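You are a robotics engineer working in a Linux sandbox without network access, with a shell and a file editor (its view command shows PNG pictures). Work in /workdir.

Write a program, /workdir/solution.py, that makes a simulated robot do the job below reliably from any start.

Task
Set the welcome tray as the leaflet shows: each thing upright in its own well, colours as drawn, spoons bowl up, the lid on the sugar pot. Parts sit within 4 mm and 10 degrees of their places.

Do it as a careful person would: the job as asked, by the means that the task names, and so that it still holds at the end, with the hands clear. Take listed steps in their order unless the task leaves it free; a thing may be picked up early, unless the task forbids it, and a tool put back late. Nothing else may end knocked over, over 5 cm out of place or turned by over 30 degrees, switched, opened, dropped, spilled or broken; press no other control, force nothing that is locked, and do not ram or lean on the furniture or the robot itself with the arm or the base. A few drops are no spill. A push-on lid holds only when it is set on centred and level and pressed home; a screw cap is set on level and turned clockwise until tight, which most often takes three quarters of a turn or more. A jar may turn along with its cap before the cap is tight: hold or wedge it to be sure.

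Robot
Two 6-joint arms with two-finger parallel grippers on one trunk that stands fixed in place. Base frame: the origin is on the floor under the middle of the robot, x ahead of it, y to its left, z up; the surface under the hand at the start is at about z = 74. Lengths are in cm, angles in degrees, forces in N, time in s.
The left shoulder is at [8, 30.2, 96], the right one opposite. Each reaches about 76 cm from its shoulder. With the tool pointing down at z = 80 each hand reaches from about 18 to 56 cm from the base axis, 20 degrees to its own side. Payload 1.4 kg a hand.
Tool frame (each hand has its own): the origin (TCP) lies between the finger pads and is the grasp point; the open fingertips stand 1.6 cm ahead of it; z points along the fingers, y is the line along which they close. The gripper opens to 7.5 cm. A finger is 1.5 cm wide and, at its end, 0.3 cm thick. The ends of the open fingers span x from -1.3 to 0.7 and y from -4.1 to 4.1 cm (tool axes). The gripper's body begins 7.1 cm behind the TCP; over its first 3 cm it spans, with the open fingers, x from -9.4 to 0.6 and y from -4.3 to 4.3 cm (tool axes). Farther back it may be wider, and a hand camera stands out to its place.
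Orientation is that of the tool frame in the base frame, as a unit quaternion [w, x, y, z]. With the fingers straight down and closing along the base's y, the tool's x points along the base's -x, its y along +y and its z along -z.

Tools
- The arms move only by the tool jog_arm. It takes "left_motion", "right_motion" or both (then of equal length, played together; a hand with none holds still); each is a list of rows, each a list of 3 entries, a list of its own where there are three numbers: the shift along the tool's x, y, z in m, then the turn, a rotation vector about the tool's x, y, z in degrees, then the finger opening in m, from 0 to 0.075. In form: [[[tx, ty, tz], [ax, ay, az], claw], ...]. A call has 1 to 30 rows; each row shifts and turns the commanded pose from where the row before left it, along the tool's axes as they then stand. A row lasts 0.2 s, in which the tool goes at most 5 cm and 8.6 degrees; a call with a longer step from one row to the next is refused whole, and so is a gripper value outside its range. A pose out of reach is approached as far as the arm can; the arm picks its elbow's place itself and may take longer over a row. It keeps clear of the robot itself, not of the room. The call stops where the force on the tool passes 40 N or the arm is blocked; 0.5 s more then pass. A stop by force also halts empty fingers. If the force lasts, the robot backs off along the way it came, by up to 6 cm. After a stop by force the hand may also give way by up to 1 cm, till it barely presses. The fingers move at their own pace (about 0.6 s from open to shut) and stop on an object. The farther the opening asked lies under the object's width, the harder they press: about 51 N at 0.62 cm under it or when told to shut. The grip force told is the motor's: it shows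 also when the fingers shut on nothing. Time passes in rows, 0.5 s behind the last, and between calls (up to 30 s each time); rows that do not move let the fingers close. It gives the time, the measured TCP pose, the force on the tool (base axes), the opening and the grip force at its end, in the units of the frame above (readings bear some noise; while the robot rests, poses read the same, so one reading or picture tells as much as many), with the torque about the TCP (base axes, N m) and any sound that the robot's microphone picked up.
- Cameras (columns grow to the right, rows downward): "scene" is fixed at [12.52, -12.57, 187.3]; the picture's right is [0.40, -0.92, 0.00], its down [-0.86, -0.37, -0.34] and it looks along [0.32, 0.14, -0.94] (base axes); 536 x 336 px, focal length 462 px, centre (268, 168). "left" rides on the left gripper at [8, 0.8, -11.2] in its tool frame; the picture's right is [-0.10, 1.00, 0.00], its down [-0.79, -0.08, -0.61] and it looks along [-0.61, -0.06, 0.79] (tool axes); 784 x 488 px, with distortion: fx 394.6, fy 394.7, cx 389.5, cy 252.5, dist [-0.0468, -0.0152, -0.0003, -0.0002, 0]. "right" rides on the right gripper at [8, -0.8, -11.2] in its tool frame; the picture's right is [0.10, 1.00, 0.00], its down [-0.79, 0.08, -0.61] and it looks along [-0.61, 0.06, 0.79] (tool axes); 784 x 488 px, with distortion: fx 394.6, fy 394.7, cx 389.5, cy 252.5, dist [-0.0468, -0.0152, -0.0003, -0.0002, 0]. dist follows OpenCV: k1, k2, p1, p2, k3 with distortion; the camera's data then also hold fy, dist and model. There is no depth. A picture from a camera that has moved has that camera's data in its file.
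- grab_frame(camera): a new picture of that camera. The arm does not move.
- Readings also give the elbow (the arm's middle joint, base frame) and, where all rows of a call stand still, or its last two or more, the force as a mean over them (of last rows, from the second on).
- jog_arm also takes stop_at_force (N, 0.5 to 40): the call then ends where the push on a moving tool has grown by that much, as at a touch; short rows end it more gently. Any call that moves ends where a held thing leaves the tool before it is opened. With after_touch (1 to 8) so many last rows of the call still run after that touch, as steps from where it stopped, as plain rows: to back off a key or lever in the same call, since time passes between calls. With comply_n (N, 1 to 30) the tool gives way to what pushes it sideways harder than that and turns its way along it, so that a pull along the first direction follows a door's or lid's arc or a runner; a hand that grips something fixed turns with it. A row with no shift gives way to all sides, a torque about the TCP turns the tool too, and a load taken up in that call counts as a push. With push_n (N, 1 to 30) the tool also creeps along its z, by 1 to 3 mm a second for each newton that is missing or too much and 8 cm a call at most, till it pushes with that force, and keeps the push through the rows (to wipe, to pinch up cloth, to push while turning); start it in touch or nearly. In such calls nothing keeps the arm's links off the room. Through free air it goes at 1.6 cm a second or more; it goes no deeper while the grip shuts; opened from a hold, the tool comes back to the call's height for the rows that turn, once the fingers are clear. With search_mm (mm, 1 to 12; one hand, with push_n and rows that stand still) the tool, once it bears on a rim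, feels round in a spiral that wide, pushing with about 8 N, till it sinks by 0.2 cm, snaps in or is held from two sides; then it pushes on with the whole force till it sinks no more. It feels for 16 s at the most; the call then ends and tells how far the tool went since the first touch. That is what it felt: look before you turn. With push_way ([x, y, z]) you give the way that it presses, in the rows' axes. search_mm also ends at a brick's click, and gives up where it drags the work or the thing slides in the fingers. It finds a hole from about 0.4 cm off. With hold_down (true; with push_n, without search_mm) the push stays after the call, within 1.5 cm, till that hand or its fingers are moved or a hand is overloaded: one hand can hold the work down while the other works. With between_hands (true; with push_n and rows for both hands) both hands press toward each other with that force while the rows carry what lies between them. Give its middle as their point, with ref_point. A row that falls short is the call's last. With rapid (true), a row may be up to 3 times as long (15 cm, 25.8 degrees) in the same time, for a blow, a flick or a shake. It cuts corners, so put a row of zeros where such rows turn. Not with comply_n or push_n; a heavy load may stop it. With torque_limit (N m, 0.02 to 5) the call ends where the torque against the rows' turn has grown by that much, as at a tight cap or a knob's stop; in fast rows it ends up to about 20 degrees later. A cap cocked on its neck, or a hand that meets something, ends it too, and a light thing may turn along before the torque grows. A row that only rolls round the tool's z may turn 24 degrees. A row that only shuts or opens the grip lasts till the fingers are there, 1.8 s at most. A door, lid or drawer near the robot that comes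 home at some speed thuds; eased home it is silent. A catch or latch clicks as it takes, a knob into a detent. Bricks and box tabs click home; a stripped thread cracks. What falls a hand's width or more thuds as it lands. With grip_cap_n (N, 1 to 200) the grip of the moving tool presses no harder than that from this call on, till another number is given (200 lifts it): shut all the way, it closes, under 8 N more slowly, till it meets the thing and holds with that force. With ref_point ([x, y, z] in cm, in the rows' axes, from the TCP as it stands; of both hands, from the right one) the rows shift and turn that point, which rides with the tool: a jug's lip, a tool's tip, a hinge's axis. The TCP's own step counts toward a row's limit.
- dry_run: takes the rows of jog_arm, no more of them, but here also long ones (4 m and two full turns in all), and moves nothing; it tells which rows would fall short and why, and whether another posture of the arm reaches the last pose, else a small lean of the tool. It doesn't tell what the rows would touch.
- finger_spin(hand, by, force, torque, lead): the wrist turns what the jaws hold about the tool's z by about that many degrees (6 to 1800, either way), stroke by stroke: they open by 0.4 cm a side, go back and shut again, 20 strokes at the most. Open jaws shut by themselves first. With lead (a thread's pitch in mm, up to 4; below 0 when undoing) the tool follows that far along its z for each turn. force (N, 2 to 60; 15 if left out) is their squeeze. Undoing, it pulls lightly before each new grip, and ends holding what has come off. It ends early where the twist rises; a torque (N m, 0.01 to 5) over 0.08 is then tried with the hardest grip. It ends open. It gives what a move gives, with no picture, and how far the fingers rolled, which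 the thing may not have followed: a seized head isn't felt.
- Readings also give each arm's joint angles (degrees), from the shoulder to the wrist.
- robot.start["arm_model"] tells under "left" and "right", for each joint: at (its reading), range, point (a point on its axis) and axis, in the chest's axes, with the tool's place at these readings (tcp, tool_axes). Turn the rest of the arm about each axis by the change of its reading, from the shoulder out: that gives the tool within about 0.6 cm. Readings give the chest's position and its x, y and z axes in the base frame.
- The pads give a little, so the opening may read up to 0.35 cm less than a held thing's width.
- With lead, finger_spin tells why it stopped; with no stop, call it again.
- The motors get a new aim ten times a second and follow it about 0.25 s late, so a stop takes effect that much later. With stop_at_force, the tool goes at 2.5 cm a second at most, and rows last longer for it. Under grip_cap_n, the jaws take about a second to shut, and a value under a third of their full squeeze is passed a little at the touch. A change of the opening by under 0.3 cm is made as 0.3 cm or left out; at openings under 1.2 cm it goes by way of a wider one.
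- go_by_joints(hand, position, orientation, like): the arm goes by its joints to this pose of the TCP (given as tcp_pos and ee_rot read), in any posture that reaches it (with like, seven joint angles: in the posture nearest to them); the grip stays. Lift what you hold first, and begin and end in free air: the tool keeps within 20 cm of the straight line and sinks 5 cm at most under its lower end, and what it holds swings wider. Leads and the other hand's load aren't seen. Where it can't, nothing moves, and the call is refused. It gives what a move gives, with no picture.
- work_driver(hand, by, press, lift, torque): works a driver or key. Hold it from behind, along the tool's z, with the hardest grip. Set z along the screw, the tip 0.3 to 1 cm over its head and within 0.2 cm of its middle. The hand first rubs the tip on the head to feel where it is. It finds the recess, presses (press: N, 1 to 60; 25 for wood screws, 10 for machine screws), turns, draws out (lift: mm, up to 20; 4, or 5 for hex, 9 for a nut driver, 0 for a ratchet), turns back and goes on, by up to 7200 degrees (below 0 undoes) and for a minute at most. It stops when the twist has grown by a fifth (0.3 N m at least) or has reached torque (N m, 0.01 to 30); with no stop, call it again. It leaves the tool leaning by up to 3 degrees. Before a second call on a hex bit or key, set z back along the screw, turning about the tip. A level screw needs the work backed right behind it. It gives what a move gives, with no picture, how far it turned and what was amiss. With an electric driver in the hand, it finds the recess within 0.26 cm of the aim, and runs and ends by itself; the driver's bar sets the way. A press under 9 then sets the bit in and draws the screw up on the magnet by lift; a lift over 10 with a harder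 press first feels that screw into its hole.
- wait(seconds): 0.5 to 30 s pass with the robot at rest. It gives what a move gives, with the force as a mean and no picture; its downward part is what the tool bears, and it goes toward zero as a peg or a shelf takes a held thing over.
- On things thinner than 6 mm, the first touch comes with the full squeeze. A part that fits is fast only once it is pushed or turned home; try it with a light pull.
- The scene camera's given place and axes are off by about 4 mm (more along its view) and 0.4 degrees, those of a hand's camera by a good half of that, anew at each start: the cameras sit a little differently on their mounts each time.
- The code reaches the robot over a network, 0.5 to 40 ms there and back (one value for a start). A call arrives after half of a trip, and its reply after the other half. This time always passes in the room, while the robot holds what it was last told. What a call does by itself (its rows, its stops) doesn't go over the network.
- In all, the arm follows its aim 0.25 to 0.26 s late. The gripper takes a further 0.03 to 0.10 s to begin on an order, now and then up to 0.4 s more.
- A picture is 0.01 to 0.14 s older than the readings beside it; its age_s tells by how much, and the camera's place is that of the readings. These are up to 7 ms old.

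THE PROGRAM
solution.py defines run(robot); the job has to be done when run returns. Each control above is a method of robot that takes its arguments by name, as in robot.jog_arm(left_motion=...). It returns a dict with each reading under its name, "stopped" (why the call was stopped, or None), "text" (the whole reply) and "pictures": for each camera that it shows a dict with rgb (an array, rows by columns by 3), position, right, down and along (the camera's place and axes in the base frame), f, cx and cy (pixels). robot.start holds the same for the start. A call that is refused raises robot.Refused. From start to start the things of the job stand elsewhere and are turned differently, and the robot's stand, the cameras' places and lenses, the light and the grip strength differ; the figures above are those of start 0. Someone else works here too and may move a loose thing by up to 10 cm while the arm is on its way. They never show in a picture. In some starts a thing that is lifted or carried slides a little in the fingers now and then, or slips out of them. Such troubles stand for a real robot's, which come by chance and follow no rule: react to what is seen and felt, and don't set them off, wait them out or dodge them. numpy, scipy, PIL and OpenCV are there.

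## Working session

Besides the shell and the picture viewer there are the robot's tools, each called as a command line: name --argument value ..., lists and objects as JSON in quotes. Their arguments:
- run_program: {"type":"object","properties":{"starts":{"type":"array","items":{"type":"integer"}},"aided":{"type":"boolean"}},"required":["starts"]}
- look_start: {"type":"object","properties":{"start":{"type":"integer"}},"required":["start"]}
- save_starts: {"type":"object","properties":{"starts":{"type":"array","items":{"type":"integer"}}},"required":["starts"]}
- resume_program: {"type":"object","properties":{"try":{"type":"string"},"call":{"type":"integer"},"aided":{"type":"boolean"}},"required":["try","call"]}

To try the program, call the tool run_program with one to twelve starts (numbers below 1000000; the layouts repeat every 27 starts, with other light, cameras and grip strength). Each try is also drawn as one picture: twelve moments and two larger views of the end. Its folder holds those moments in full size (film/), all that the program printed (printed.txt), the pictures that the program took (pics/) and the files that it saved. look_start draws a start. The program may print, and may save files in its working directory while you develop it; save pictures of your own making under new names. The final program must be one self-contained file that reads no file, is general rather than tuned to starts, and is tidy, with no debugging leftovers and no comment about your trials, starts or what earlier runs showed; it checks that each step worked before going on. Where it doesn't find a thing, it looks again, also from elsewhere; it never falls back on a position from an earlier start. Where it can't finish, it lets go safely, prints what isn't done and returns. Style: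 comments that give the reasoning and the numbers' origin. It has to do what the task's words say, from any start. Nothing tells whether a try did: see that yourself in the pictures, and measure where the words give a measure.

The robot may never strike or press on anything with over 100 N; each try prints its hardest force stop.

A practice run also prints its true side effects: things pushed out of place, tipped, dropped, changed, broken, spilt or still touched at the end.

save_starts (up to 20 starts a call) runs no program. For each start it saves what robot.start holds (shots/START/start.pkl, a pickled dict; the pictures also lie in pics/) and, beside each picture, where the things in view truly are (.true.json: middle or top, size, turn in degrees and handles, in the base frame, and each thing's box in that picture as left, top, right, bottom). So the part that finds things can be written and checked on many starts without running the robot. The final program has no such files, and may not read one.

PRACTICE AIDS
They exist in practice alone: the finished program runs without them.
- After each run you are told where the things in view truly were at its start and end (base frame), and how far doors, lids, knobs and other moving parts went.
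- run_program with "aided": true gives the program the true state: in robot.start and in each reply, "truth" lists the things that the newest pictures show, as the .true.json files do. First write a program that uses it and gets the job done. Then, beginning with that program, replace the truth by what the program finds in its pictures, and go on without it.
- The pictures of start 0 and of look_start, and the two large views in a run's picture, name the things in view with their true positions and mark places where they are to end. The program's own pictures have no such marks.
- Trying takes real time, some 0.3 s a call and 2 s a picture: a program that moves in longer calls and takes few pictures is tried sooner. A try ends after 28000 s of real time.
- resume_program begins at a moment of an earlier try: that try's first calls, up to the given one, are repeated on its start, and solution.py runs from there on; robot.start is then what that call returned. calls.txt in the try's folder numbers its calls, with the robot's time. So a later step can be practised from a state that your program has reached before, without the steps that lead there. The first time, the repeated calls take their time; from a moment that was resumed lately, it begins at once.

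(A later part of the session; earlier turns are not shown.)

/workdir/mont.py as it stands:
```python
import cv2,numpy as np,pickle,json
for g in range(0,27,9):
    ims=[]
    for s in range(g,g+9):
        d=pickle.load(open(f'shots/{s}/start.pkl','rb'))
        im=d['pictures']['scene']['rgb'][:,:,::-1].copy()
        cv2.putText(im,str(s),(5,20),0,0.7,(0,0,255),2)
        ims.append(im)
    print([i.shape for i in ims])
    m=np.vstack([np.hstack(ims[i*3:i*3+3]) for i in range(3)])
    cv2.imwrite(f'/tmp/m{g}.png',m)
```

View /tmp/m0.png

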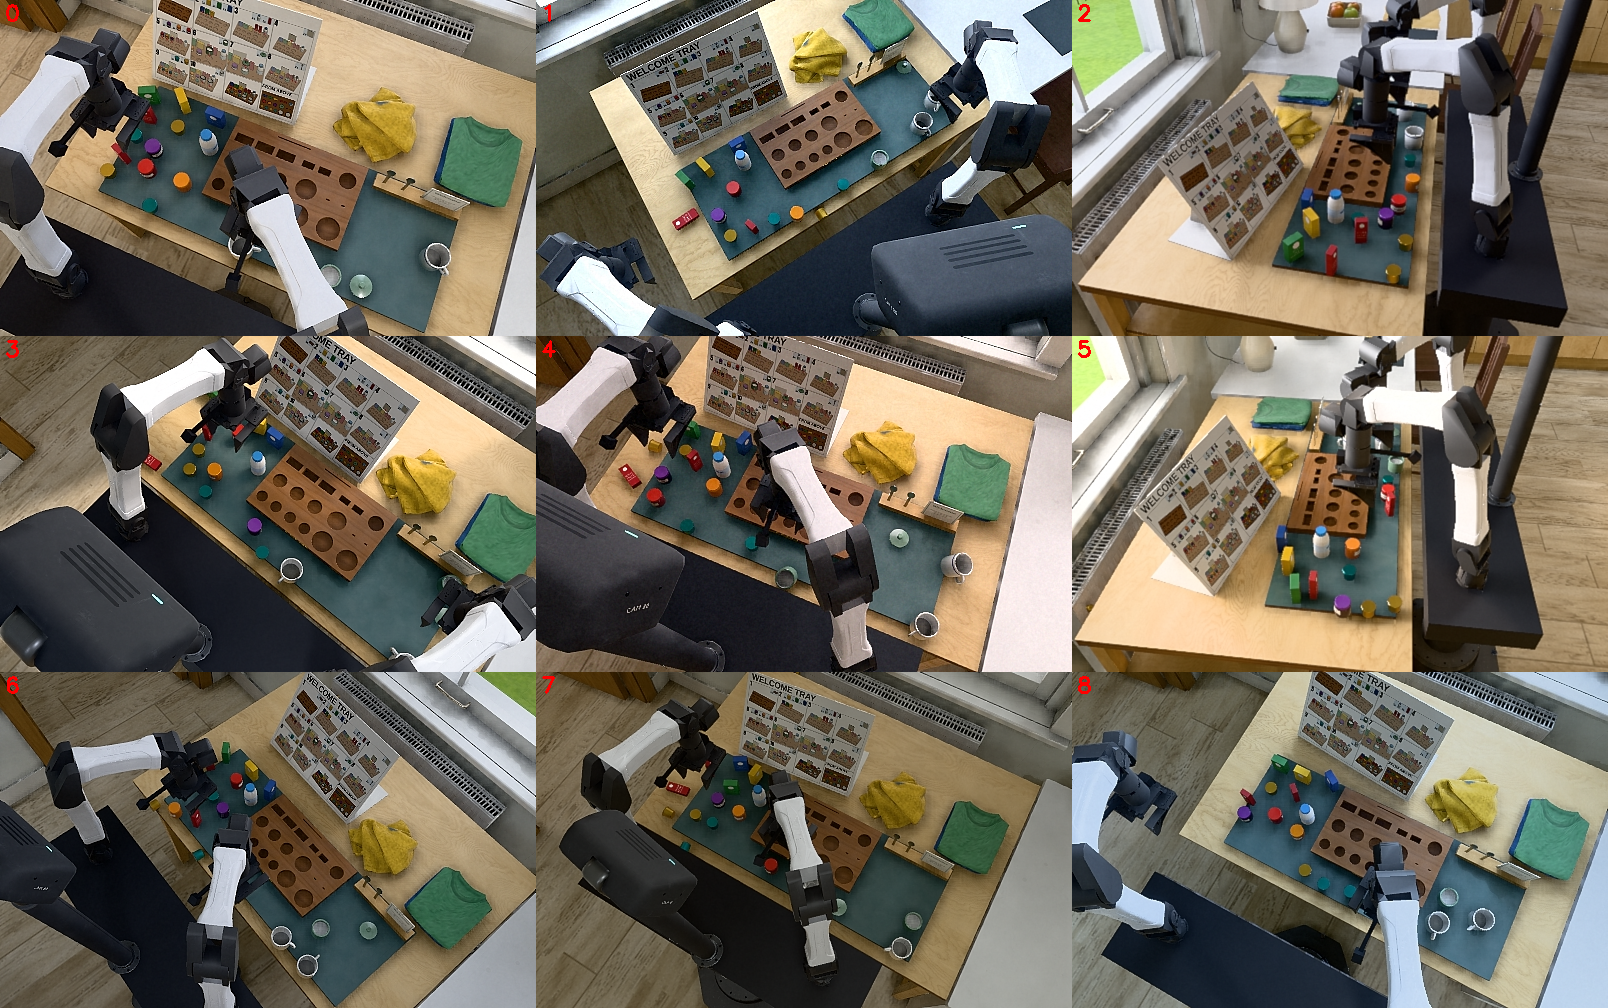

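View /tmp/m9.png

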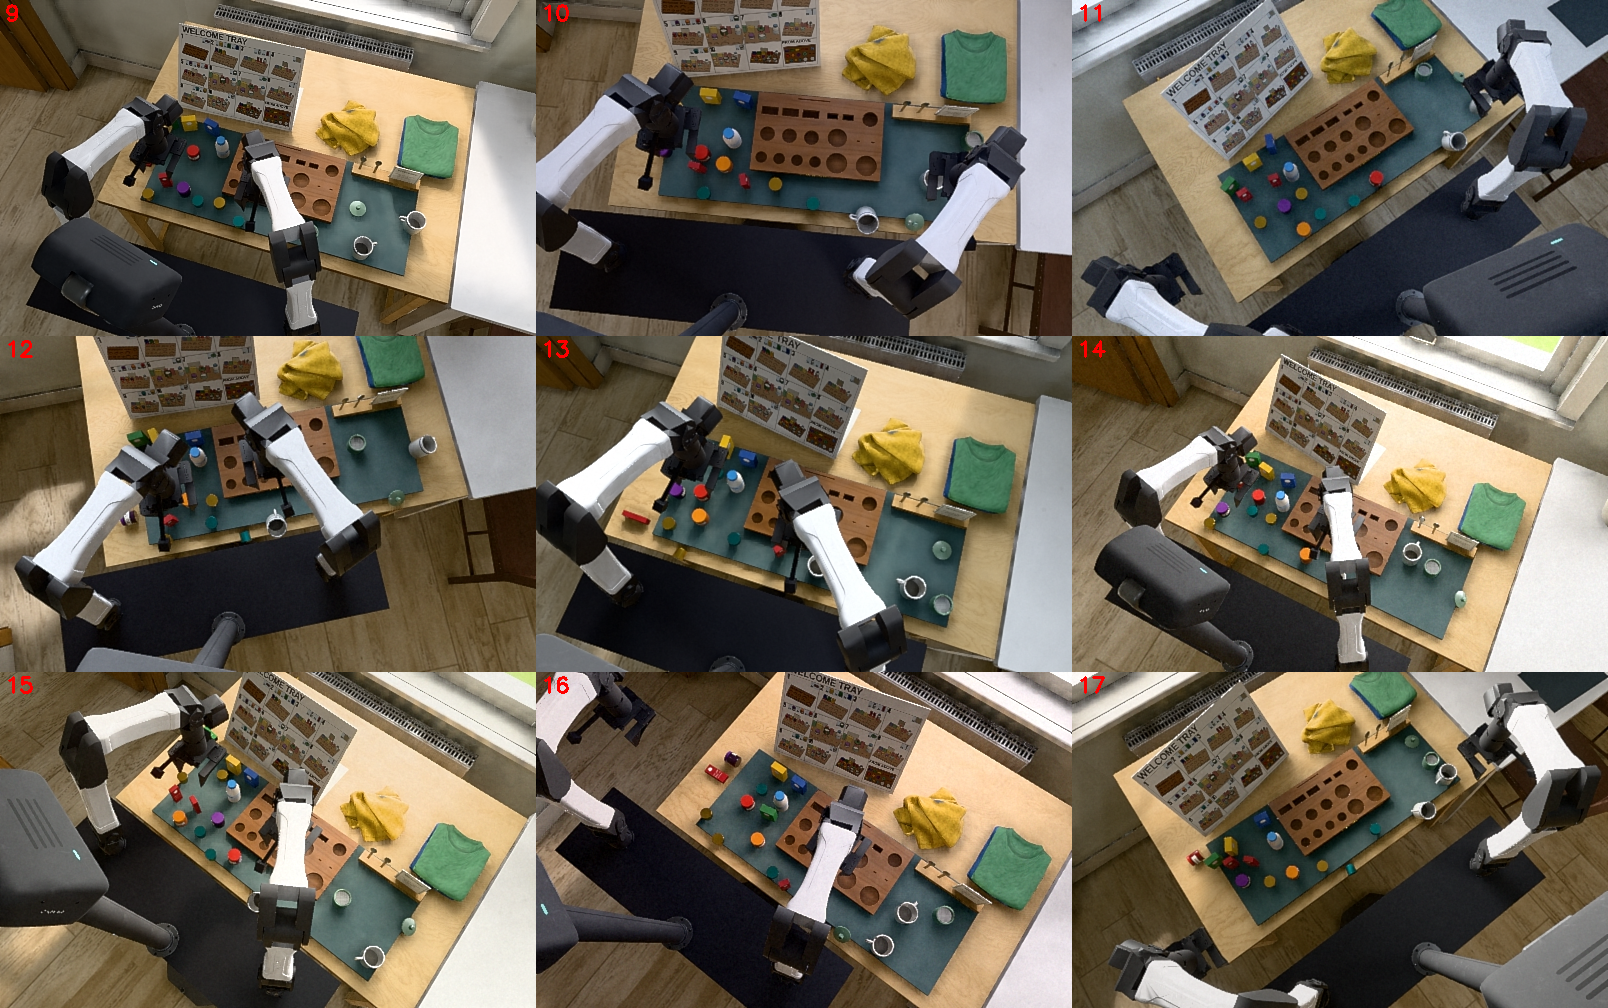

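View /tmp/m18.png

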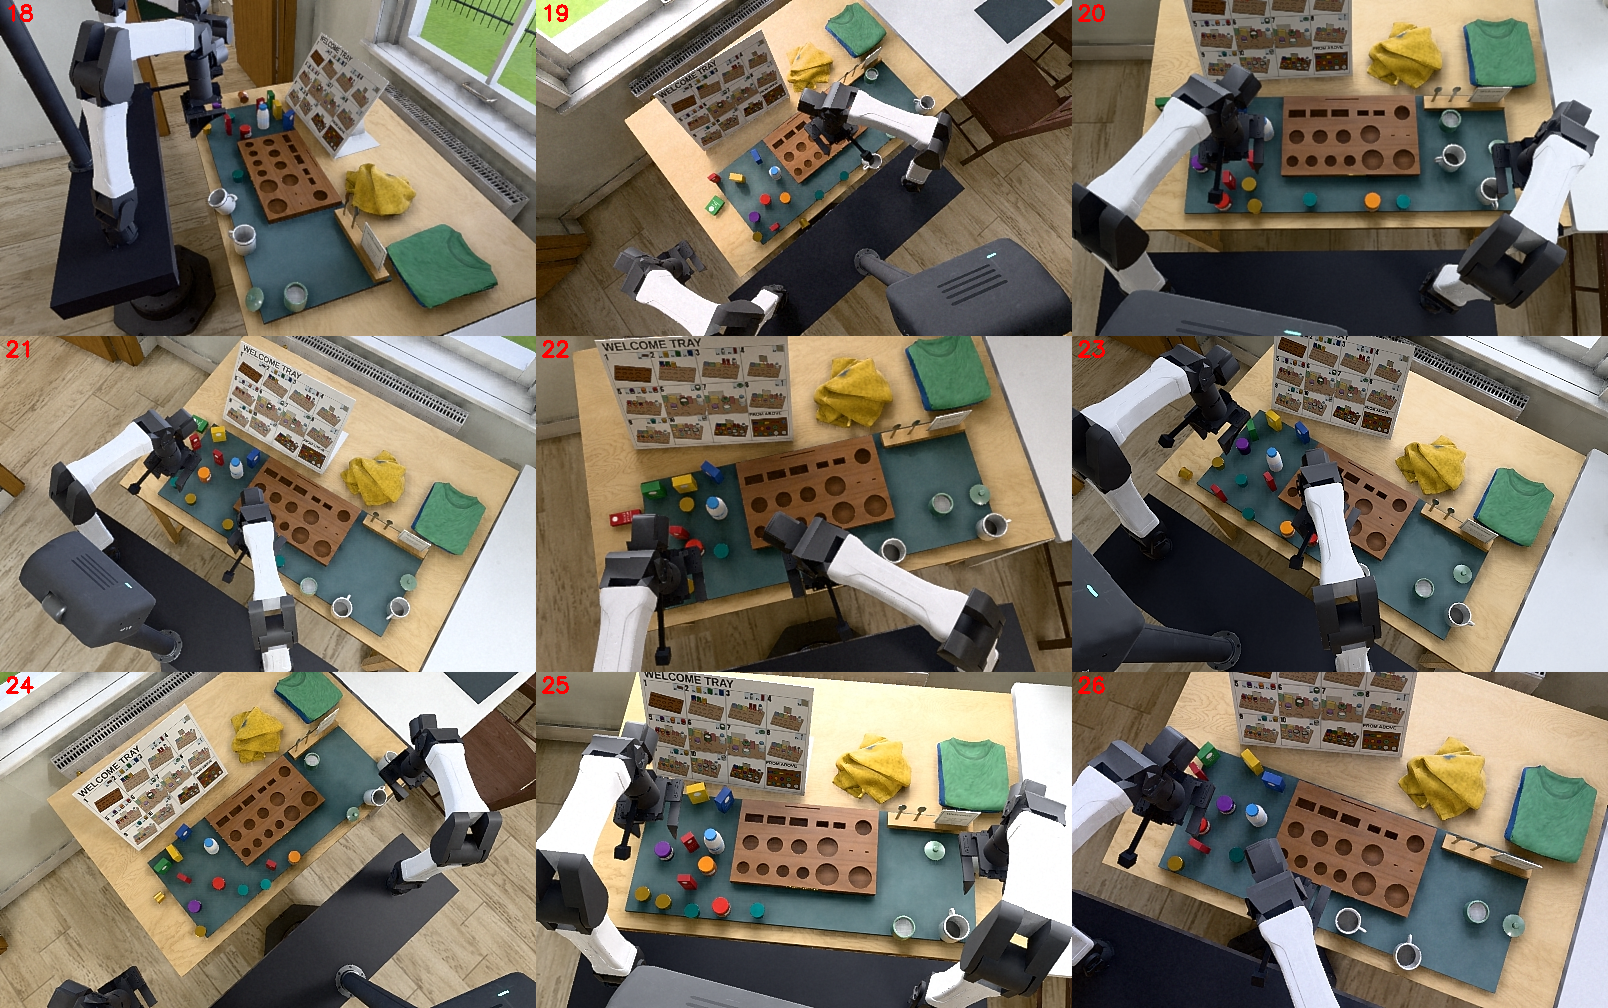

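```bash
cd /workdir; python3 - <<'E'
import json,pickle
names=set()
for s in range(27):
    T={}
    for c in ['scene','left','right']:
        for t in json.load(open(f'/workdir/shots/{s}/pics/000_{c}.true.json'))['things']:
            T[(t['name'],tuple(t['centre']))]=t
            names.add(t['name'])
    sp=[t for t in T.values() if 'spoon' in t['name']][0]
    print('---',s,sp['centre'],sp['yaw'])
    for k in sorted(T):
        t=T[k]
        if t['tilt']>1 or t['foot_top_z'][0]<75.1 or t['foot_top_z'][0]>75.7: print('     ',t['name'],t['centre'],t['yaw'],t['tilt'],t['foot_top_z'])
print(names)
E
```

```text
--- 0 [57.4, -25.2, 80.9] -90.0
--- 1 [57.4, -40.2, 80.9] -90.0
      gold coffee capsule [24.6, -4.7, 75.5] 89.0 88 [73.0, 78.1]
      shortbread packet [45.3, 30.6, 74.8] 4.0 90 [74.0, 75.6]
--- 2 [52.4, -30.2, 80.9] -90.0
--- 3 [52.4, -25.2, 80.9] -90.0
      green tea carton [52.6, 47.0, 76.3] 177.0 90 [74.0, 78.6]
      shortbread packet [23.7, 46.5, 74.8] 4.0 90 [74.0, 75.6]
--- 4 [52.4, -25.2, 80.9] -90.0
      blue rimmed cup [40.3, -47.6, 77.5] -154.0 22 [73.2, 81.8]
      gold coffee capsule [43.3, 44.6, 75.6] -179.0 84 [73.0, 78.3]
      shortbread packet [32.0, 46.6, 74.8] 153.0 90 [74.0, 75.6]
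--- 5 [52.4, -30.2, 80.9] -90.0
--- 6 [62.4, -25.2, 80.9] -90.0
      gold coffee capsule [28.9, 40.3, 75.5] 78.0 88 [73.3, 77.7]
      teal coffee capsule [29.8, 16.1, 75.5] -96.0 89 [73.0, 78.1]
--- 7 [52.4, -30.2, 80.9] -90.0
      gold coffee capsule [26.2, 39.0, 75.6] 180.0 84 [73.3, 77.9]
      shortbread packet [35.2, 42.1, 74.8] -169.0 90 [74.0, 75.6]
      teal coffee capsule [18.8, 27.3, 75.5] -78.0 88 [73.3, 77.7]
--- 8 [62.4, -30.2, 80.9] -90.0
--- 9 [62.4, -35.2, 80.9] -90.0
      shortbread packet [46.1, 35.8, 74.8] -2.0 90 [74.0, 75.6]
--- 10 [52.4, -40.2, 80.9] -90.0
      blue rimmed cup [21.2, -31.6, 77.8] 82.0 26 [73.7, 81.9]
--- 11 [57.4, -40.2, 80.9] -90.0
      blue rimmed cup [26.9, -42.7, 78.1] 19.0 24 [73.6, 82.6]
--- 12 [52.4, -45.2, 80.9] -90.0
      blue rimmed cup [21.7, -18.3, 78.0] -5.0 21 [73.8, 82.2]
      blue rimmed cup [36.1, -68.1, 77.3] -62.0 21 [72.9, 81.7]
      mini purple jam jar [31.6, 24.8, 76.0] 4.0 90 [73.6, 78.3]
      teal coffee capsule [19.2, -8.5, 75.5] 107.0 88 [73.3, 77.7]
--- 13 [52.4, -30.2, 80.9] -90.0
      gold coffee capsule [19.6, 25.4, 75.5] 79.0 89 [73.0, 78.1]
      shortbread packet [25.6, 41.5, 75.5] 178.0 90 [74.0, 77.0]
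--- 14 [57.4, -30.2, 80.9] -90.0
--- 15 [52.4, -30.2, 80.9] -90.0
      blue rimmed cup [20.3, -13.2, 77.5] -120.0 22 [73.1, 81.8]
      green tea carton [56.2, 40.7, 75.1] 173.0 90 [74.0, 76.2]
--- 16 [52.4, -45.2, 80.9] -90.0
      mini purple jam jar [46.9, 24.7, 76.0] -177.0 90 [73.6, 78.3]
      shortbread packet [39.9, 26.3, 74.8] 3.0 90 [74.0, 75.6]
--- 17 [62.4, -30.2, 80.9] -90.0
      blue rimmed cup [31.4, -30.2, 77.9] 59.0 22 [73.5, 82.3]
      mini red jam jar [63.1, 40.1, 76.0] 0.0 90 [73.5, 78.5]
      teal coffee capsule [29.5, 0.8, 75.5] 76.0 89 [73.0, 78.1]
--- 18 [62.4, -35.2, 80.9] -90.0
      blue rimmed cup [31.9, -20.7, 78.1] -19.0 25 [73.6, 82.7]
      mini orange jam jar [52.1, 35.9, 76.0] 1.0 90 [73.6, 78.3]
--- 19 [52.4, -40.2, 80.9] -90.0
      blue rimmed cup [20.8, -26.0, 77.6] 95.0 22 [73.7, 81.5]
      gold coffee capsule [19.0, 8.3, 75.5] -86.0 88 [73.3, 77.7]
      green tea carton [46.0, 30.7, 75.1] 15.0 90 [74.0, 76.2]
--- 20 [57.4, -35.2, 80.9] -90.0
      green tea carton [57.8, 37.0, 76.3] 172.0 90 [74.0, 78.6]
--- 21 [62.4, -30.2, 80.9] -90.0
      green tea carton [61.9, 40.1, 75.1] -176.0 90 [74.0, 76.2]
--- 22 [62.4, -30.2, 80.9] -90.0
      mini purple jam jar [46.3, 40.1, 76.0] 176.0 90 [73.2, 78.7]
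      shortbread packet [57.2, 40.4, 74.8] 179.0 90 [74.0, 75.6]
--- 23 [57.4, -25.2, 80.9] -90.0
      gold coffee capsule [28.3, 45.0, 75.6] 2.0 84 [73.0, 78.3]
--- 24 [62.4, -40.2, 80.9] -90.0
      blue rimmed cup [31.4, -49.9, 77.9] -74.0 26 [73.6, 82.2]
      blue rimmed cup [37.6, -63.0, 77.3] -71.0 23 [72.9, 81.8]
      gold coffee capsule [53.1, 29.1, 75.6] -148.0 84 [73.3, 77.9]
--- 25 [52.4, -25.2, 80.9] -90.0
      blue rimmed cup [42.0, -47.1, 77.7] 164.0 20 [73.7, 81.7]
--- 26 [57.4, -35.2, 80.9] -90.0
{'blue tea carton', 'blue rimmed cup', 'mini red jam jar', 'mini orange jam jar', 'gold coffee capsule', 'teal coffee capsule', 'green tea carton', 'yellow tea carton', 'mini purple jam jar', 'coffee spoon', 'small milk bottle', 'shortbread packet'}
```

```bash
cd /workdir; cat > solution.py <<'E'
import numpy as np, pickle, os, sys, time
from scipy.spatial.transform import Rotation as Rot
def Rq(q): return Rot.from_quat([q[1],q[2],q[3],q[0]]).as_matrix()
DOWN=np.diag([-1.,1,-1])
def rot(ax,d): return Rot.from_rotvec(np.radians(d)*np.array(ax,float)).as_matrix()
def run(robot):
    print(os.getcwd(), os.listdir('.'), sys.version, os.path.exists('/workdir/mont.py'))
    st=robot.start
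    print(st.get('truth'))
    cmd={h:(np.array(st[h+'_tcp_pos']),Rq(st[h+'_ee_rot'])) for h in('left','right')}
    log=[]
    def move(h,p,R,w=0.075):
        p0,R0=cmd[h]; p=np.array(p,float)
        rv=Rot.from_matrix(R0.T@R).as_rotvec()
        n=int(max(1,np.ceil(np.linalg.norm(p-p0)/3.),np.ceil(np.degrees(np.linalg.norm(rv))/8)))
        rows=[]
        for i in range(n):
            Ri=R0@Rot.from_rotvec(rv*i/n).as_matrix()
            rows.append([list(Ri.T@(p-p0)/n/100),list(np.degrees(rv)/n),w])
        t=time.time()
        r=robot.jog_arm(**{h+'_motion':rows})
        cmd[h]=(p,R)
        print(time.time()-t,p,r['text'],list(r['pictures'].keys()))
        print('err',np.array(r[h+'_tcp_pos'])-p,np.degrees(Rot.from_matrix(Rq(r[h+'_ee_rot'])@R.T).as_rotvec()))
        log.append(r)
        return r
    def grab(c):
        t=time.time()
        r=robot.grab_frame(camera=c); log.append(r); print(time.time()-t,r['text'],r.keys())
    move('right',[30,-40,100],DOWN)
    move('left',[45,20,102],rot([0,1,0],-25)@DOWN); grab('left')
    move('left',[58,26,99],rot([0,1,0],-35)@DOWN); grab('left')
    move('left',[58,10,99],rot([0,1,0],-35)@DOWN); grab('left')
    move('left',[60,26,91],rot([0,1,0],-30)@DOWN); grab('left')
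    move('left',[60,10,91],rot([0,1,0],-30)@DOWN); grab('left')
    move('left',[60,3,91],rot([0,1,0],-30)@DOWN); grab('left')
    move('left',[40,0,97],DOWN); grab('left')
    move('right',[48,-30,95],DOWN); grab('right')
    grab('scene')
    pickle.dump(log,open('log.pkl','wb'))
E
```

```text
(no output)
```

run_program --starts '[0]' --aided true

```text
start 0: the program ran to its end; ended at 18 s after 18 calls; force stops 0; side effects: none; picture: runs/004_start0/film.png
truly, at the start (base frame, cm): blue tea carton middle [56.5, 20.9, 78.4], turned -90.0 degrees; green tea carton middle [55.4, 39.9, 78.4], turned -62.0 degrees; yellow tea carton middle [57.5, 31.0, 78.4], turned 46.0 degrees; shortbread packet middle [50.0, 37.3, 79.0], turned 103.0 degrees; shortbread packet middle [37.7, 38.1, 79.0], turned -109.0 degrees; small milk bottle middle [49.1, 19.3, 79.8], turned 12.0 degrees; mini red jam jar middle [37.1, 30.8, 77.4], turned -89.0 degrees; mini orange jam jar middle [37.4, 21.0, 77.4], turned 172.0 degrees; mini purple jam jar middle [42.6, 31.9, 77.4], turned -2.0 degrees; gold coffee capsule middle [32.7, 39.7, 76.7], turned 13.0 degrees; teal coffee capsule middle [44.0, 38.2, 76.7], turned 156.0 degrees; gold coffee capsule middle [50.5, 29.0, 76.7], turned 73.0 degrees; teal coffee capsule middle [28.8, 25.6, 76.7], turned 153.0 degrees; blue rimmed cup middle [28.7, -0.2, 78.1], turned -80.0 degrees; coffee spoon middle [57.4, -25.2, 80.9], turned -90.0 degrees; blue rimmed cup middle [43.5, -42.6, 78.1], turned -129.0 degrees
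truly, at the end (base frame, cm): blue tea carton middle [56.5, 20.9, 78.4], turned -90.0 degrees; green tea carton middle [55.4, 39.9, 78.4], turned -62.0 degrees; yellow tea carton middle [57.5, 31.0, 78.4], turned 46.0 degrees; shortbread packet middle [50.0, 37.3, 79.0], turned 103.0 degrees; small milk bottle middle [49.1, 19.3, 79.8], turned 12.0 degrees; mini orange jam jar middle [37.4, 21.0, 77.4], turned 172.0 degrees; mini purple jam jar middle [42.6, 31.9, 77.4], turned -2.0 degrees; teal coffee capsule middle [44.0, 38.2, 76.7], turned 156.0 degrees; gold coffee capsule middle [50.5, 29.0, 76.7], turned 73.0 degrees; teal coffee capsule middle [28.8, 25.6, 76.7], turned 153.0 degrees; blue rimmed cup middle [28.7, -0.2, 78.1], turned -80.0 degrees; coffee spoon middle [57.4, -25.2, 80.9], turned -90.0 degrees; blue rimmed cup middle [43.5, -42.6, 78.1], turned -129.0 degrees; coffee spoon middle [57.4, -30.0, 80.9], turned -90.0 degrees; green sugar pot middle [30.3, -20.8, 77.2], turned 69.0 degrees; sugar pot lid middle [31.5, -28.5, 76.5], turned 177.0 degrees
s: [-19.3, 6.2, 0.0, 93.4, 80.0, 90.7, -19.1]
right_elbow: [10.61, -31.56, 122.19]
left joints allow a turn about the tool's z of: [0.0, -100.0]
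chest position: [0.0, -0.03, 96.0]
chest axes: [[1.0, 0.0, 0.0], [0.0, 1.0, 0.0], [0.0, 0.0, 1.0]] []
err [0.3  5.75 0.73] [-0.85549451 -1.43447383 -0.34781549]
0.7942571640014648 taken dict_keys(['stopped', 'text', 'taken', 'truth', 'pictures'])
1.3735101222991943 [40.  0. 97.] t: 15.3
left_tcp_pos: [43.32, 5.06, 96.33]
left_ee_rot: [0.062, -0.001, 0.998, -0.022]
left_contact_force: [4.6, -3.3, 2.3]
left_moment: [-0.17, -0.25, 0.0]
left_width: 7.51
left_finger_force: 0.1
left_joint angles: [31.4, 46.2, 0.0, 42.7, 83.6, 91.5, 31.5]
left_elbow: [23.99, 19.01, 114.31]
left hand out of reach, approached as far as the arm can: row 8 (row 8: joint 4 at its end (1 is at the shoulder); short by 1.6 cm and 3.0 degrees)
right_tcp_pos: [30.01, -40.15, 100.0]
right_ee_rot: [0.001, 0.002, 1.0, -0.007]
right_contact_force: [-1.5, 0.7, -1.0]
right_moment: [-0.03, -0.04, -0.02]
right_width: 7.51
right_finger_force: 0.0
right_joint angles: [-19.3, 6.2, 0.0, 93.4, 80.0, 90.7, -19.1]
right_elbow: [10.61, -31.56, 122.19]
left joints allow a turn about the tool's z of: [10.0, -80.0]
chest position: [0.0, -0.03, 96.0]
chest axes: [[1.0, 0.0, 0.0], [0.0, 1.0, 0.0], [0.0, 0.0, 1.0]] []
err [ 3.32  5.06 -0.67] [-2.52241621 -7.10862749  0.11465528]
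0.9616556167602539 taken dict_keys(['stopped', 'text', 'taken', 'truth', 'pictures'])
1.3674635887145996 [ 48. -30.  95.] t: 17.5
left_tcp_pos: [43.17, 5.14, 96.14]
left_ee_rot: [0.058, -0.001, 0.998, -0.02]
left_contact_force: [4.2, -2.7, 0.4]
left_moment: [-0.14, -0.3, -0.05]
left_width: 7.51
left_finger_force: 0.1
left_joint angles: [31.4, 46.2, 0.0, 43.2, 83.7, 91.5, 31.4]
left_elbow: [23.99, 19.01, 114.31]
right_tcp_pos: [47.91, -30.31, 95.05]
right_ee_rot: [0.005, -0.001, 1.0, -0.003]
right_contact_force: [-6.1, -0.5, -3.2]
right_moment: [-0.06, -0.04, 0.04]
right_width: 7.51
right_finger_force: 0.0
right_joint angles: [-0.3, 47.2, 0.0, 44.6, 87.6, 90.3, -0.3]
right_elbow: [27.42, -30.11, 113.9]
right joints allow a turn about the tool's z of: [120.0, -120.0]
chest position: [0.0, -0.03, 96.0]
chest axes: [[1.0, 0.0, 0.0], [0.0, 1.0, 0.0], [0.0, 0.0, 1.0]] []
err [-0.09 -0.31  0.05] [-0.34377067 -0.57295111  0.11459022]
1.0564448833465576 taken dict_keys(['stopped', 'text', 'taken', 'truth', 'pictures'])
0.378277063369751 taken dict_keys(['stopped', 'text', 'taken', 'truth', 'pictures'])
```

```bash
cd /workdir; ls -R runs/004_start0; cat runs/004_start0/calls.txt | cut -c1-200; grep -v -E "^(right_|chest|left_(moment|width|finger|elbow))" runs/004_start0/printed.txt | cut -c1-300 | head -70
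```

```text
runs/004_start0:
calls.txt
film
film.png
log.pkl
pics
printed.txt
solution.py

runs/004_start0/film:
00_0s.png
01_0s.png
02_5s.png
03_5s.png
04_10s.png
05_10s.png
06_17s.png
07_17s.png
08_18s.png
09_18s.png
10_18s.png
11_18s.png

runs/004_start0/pics:
000_left.json
000_left.png
000_right.json
000_right.png
000_scene.json
000_scene.png
004_left.json
004_left.png
006_left.json
006_left.png
008_left.json
008_left.png
011_left.json
011_left.png
013_left.json
013_left.png
015_left.json
015_left.png
017_left.json
017_left.png
020_right.json
020_right.png
021_scene.json
021_scene.png
1 3.2 s jog_arm
2 5.2 s jog_arm
3 5.3 s grab_frame
4 6.8 s jog_arm
5 6.9 s grab_frame
6 8.6 s jog_arm
7 8.7 s grab_frame
8 10.4 s jog_arm
9 10.5 s grab_frame
10 12.2 s jog_arm
11 12.3 s grab_frame
12 13.1 s jog_arm
13 13.1 s grab_frame
14 15.3 s jog_arm
15 15.3 s grab_frame
16 17.5 s jog_arm
17 17.5 s grab_frame
18 17.6 s grab_frame
/workdir/runs/004_start0 ['.link', 'solution.py', 'printed.txt', 'pics'] 3.13.15 (main, Aug  5 2026, 12:25:43) [GCC 15.3.0] True
[{'name': 'blue tea carton', 'centre': [56.5, 20.9, 78.4], 'size': [4.6, 2.2, 6.4], 'yaw': -90.0, 'tilt': 0, 'foot_top_z': [75.2, 81.6]}, {'name': 'green tea carton', 'centre': [55.4, 39.9, 78.4], 'size': [4.6, 2.2, 6.4], 'yaw': -62.0, 'tilt': 0, 'foot_top_z': [75.2, 81.6]}, {'name': 'yellow tea car
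1.973397970199585 [ 30. -40. 100.] t: 3.2
left_tcp_pos: [34.96, 33.82, 97.19]
left_ee_rot: [0.01, 0.004, 1.0, 0.002]
left_contact_force: [0.6, -0.5, -0.2]
left_joint angles: [-6.4, 12.8, 0.0, 91.9, 74.1, 90.1, -6.8]
right joints allow a turn about the tool's z of: [140.0, -100.0]
err [-0.08 -0.12  0.  ] [-0.68753996  0.11458999 -0.22917999]
1.249910831451416 [ 45.  20. 102.] t: 5.2
left_tcp_pos: [44.86, 20.06, 102.01]
left_ee_rot: [0.215, 0.0, 0.977, -0.002]
left_contact_force: [-6.6, 1.9, -3.5]
left_joint angles: [15.4, 16.2, 0.0, 77.7, 62.1, 96.2, 14.0]
left joints allow a turn about the tool's z of: [140.0, -100.0]
err [-0.14  0.06  0.01] [-0.22366605  0.17845032 -0.04958557]
1.2009050846099854 taken dict_keys(['stopped', 'text', 'taken', 'truth', 'pictures'])
0.9629192352294922 [58. 26. 99.] t: 6.8
left_tcp_pos: [57.78, 25.95, 99.03]
left_ee_rot: [0.302, -0.001, 0.953, 0.0]
left_contact_force: [-6.7, 0.6, -2.4]
left_joint angles: [5.1, 33.9, 0.0, 62.5, 48.6, 93.0, 4.3]
left joints allow a turn about the tool's z of: [120.0, -110.0]
err [-0.22 -0.05  0.03] [-0.03446846 -0.1661942   0.10932   ]
0.9432909488677979 taken dict_keys(['stopped', 'text', 'taken', 'truth', 'pictures'])
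1.183675765991211 [58. 10. 99.] t: 8.6
left_tcp_pos: [57.84, 10.08, 98.98]
left_ee_rot: [0.304, 0.001, 0.953, -0.003]
left_contact_force: [-4.2, 1.9, -3.4]
left_joint angles: [23.4, 49.0, 0.0, 36.3, 61.4, 103.0, 19.4]
left joints allow a turn about the tool's z of: [140.0, -100.0]
err [-0.16  0.08 -0.02] [-0.29331332 -0.3846005  -0.21259622]
0.9654746055603027 taken dict_keys(['stopped', 'text', 'taken', 'truth', 'pictures'])
1.0920298099517822 [60. 26. 91.] t: 10.4
left_tcp_pos: [60.0, 26.08, 91.34]
left_ee_rot: [0.263, -0.003, 0.965, 0.001]
left_contact_force: [-6.0, 0.4, -1.1]
left_joint angles: [4.6, 44.6, 0.0, 60.4, 44.6, 92.5, 4.3]
left joints allow a turn about the tool's z of: [120.0, -110.0]
err [0.   0.08 0.34] [ 0.02170723 -0.49013904  0.36164798]
0.8667476177215576 taken dict_keys(['stopped', 'text', 'taken', 'truth', 'pictures'])
1.1780869960784912 [60. 10. 91.] t: 12.2
left_tcp_pos: [60.21, 9.99, 91.5]
left_ee_rot: [0.269, 0.001, 0.963, -0.007]
left_contact_force: [-10.4, 4.5, -3.4]
left_joint angles: [21.8, 59.9, 0.0, 31.8, 58.6, 100.4, 19.0]
left joints allow a turn about the tool's z of: [140.0, -100.0]
err [ 0.21 -0.01  0.5 ] [-0.74525228 -1.21384071 -0.31833992]
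0.7963714599609375 taken dict_keys(['stopped', 'text', 'taken', 'truth', 'pictures'])
0.5284910202026367 [60.  3. 91.] t: 13.1
left_tcp_pos: [60.3, 8.75, 91.73]
left_ee_rot: [0.271, 0.001, 0.963, -0.008]
left_contact_force: [-5.3, 2.8, -0.9]
left_joint angles: [23.0, 65.0, 0.0, 21.5, 63.9, 101.0, 20.1]
left hand out of reach, approached as far as the arm can: row 1 (row 1: the arm can't take that pose from this posture; short by 1.0 cm and 0.0 degrees)
left joints allow a turn about the tool's z of: [0.0, -100.0]
err [0.3  5.75 0.73] [-0.85549451 -1.43447383 -0.34781549]
0.7942571640014648 taken dict_keys(['stopped', 'text', 'taken', 'truth', 'pictures'])
1.3735101222991943 [40.  0. 97.] t: 15.3
left_tcp_pos: [43.32, 5.06, 96.33]
left_ee_rot: [0.062, -0.001, 0.998, -0.022]
left_contact_force: [4.6, -3.3, 2.3]
left_joint angles: [31.4, 46.2, 0.0, 42.7, 83.6, 91.5, 31.5]
left hand out of reach, approached as far as the arm can: row 8 (row 8: joint 4 at its end (1 is at the shoulder); short by 1.6 cm and 3.0 degrees)
left joints allow a turn about the tool's z of: [10.0, -80.0]
err [ 3.32  5.06 -0.67] [-2.52241621 -7.10862749  0.11465528]
0.9616556167602539 taken dict_keys(['stopped', 'text', 'taken', 'truth', 'pictures'])
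1.3674635887145996 [ 48. -30.  95.] t: 17.5
left_tcp_pos: [43.17, 5.14, 96.14]
left_ee_rot: [0.058, -0.001, 0.998, -0.02]
```

View /workdir/runs/004_start0/pics/008_left.png

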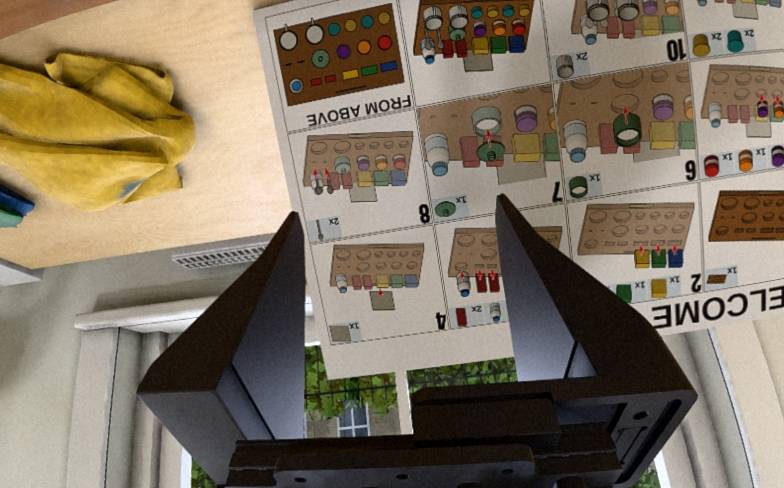

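View /workdir/runs/004_start0/pics/020_right.png

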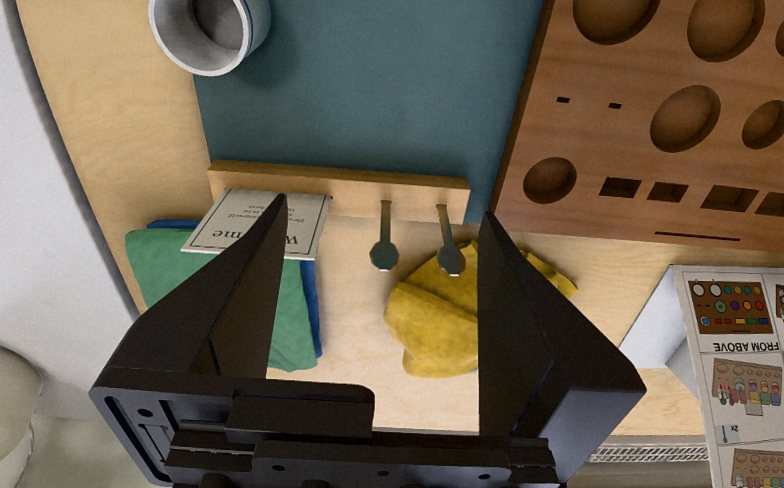

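```bash
cd /workdir; python3 - <<'E'
import cv2,numpy as np
ims=[cv2.rotate(cv2.imread(f'runs/004_start0/pics/{n}_left.png'),cv2.ROTATE_180) for n in ['004','006','011','013']]
cv2.imwrite('/tmp/a.png',np.vstack([np.hstack(ims[:2]),np.hstack(ims[2:])]))
im=cv2.rotate(cv2.imread('runs/004_start0/pics/008_left.png'),cv2.ROTATE_180)
cv2.imwrite('/tmp/b.png',cv2.resize(im[130:488,0:560],None,fx=2.8,fy=2.8,interpolation=cv2.INTER_CUBIC))
E
```

```text
(no output)
```

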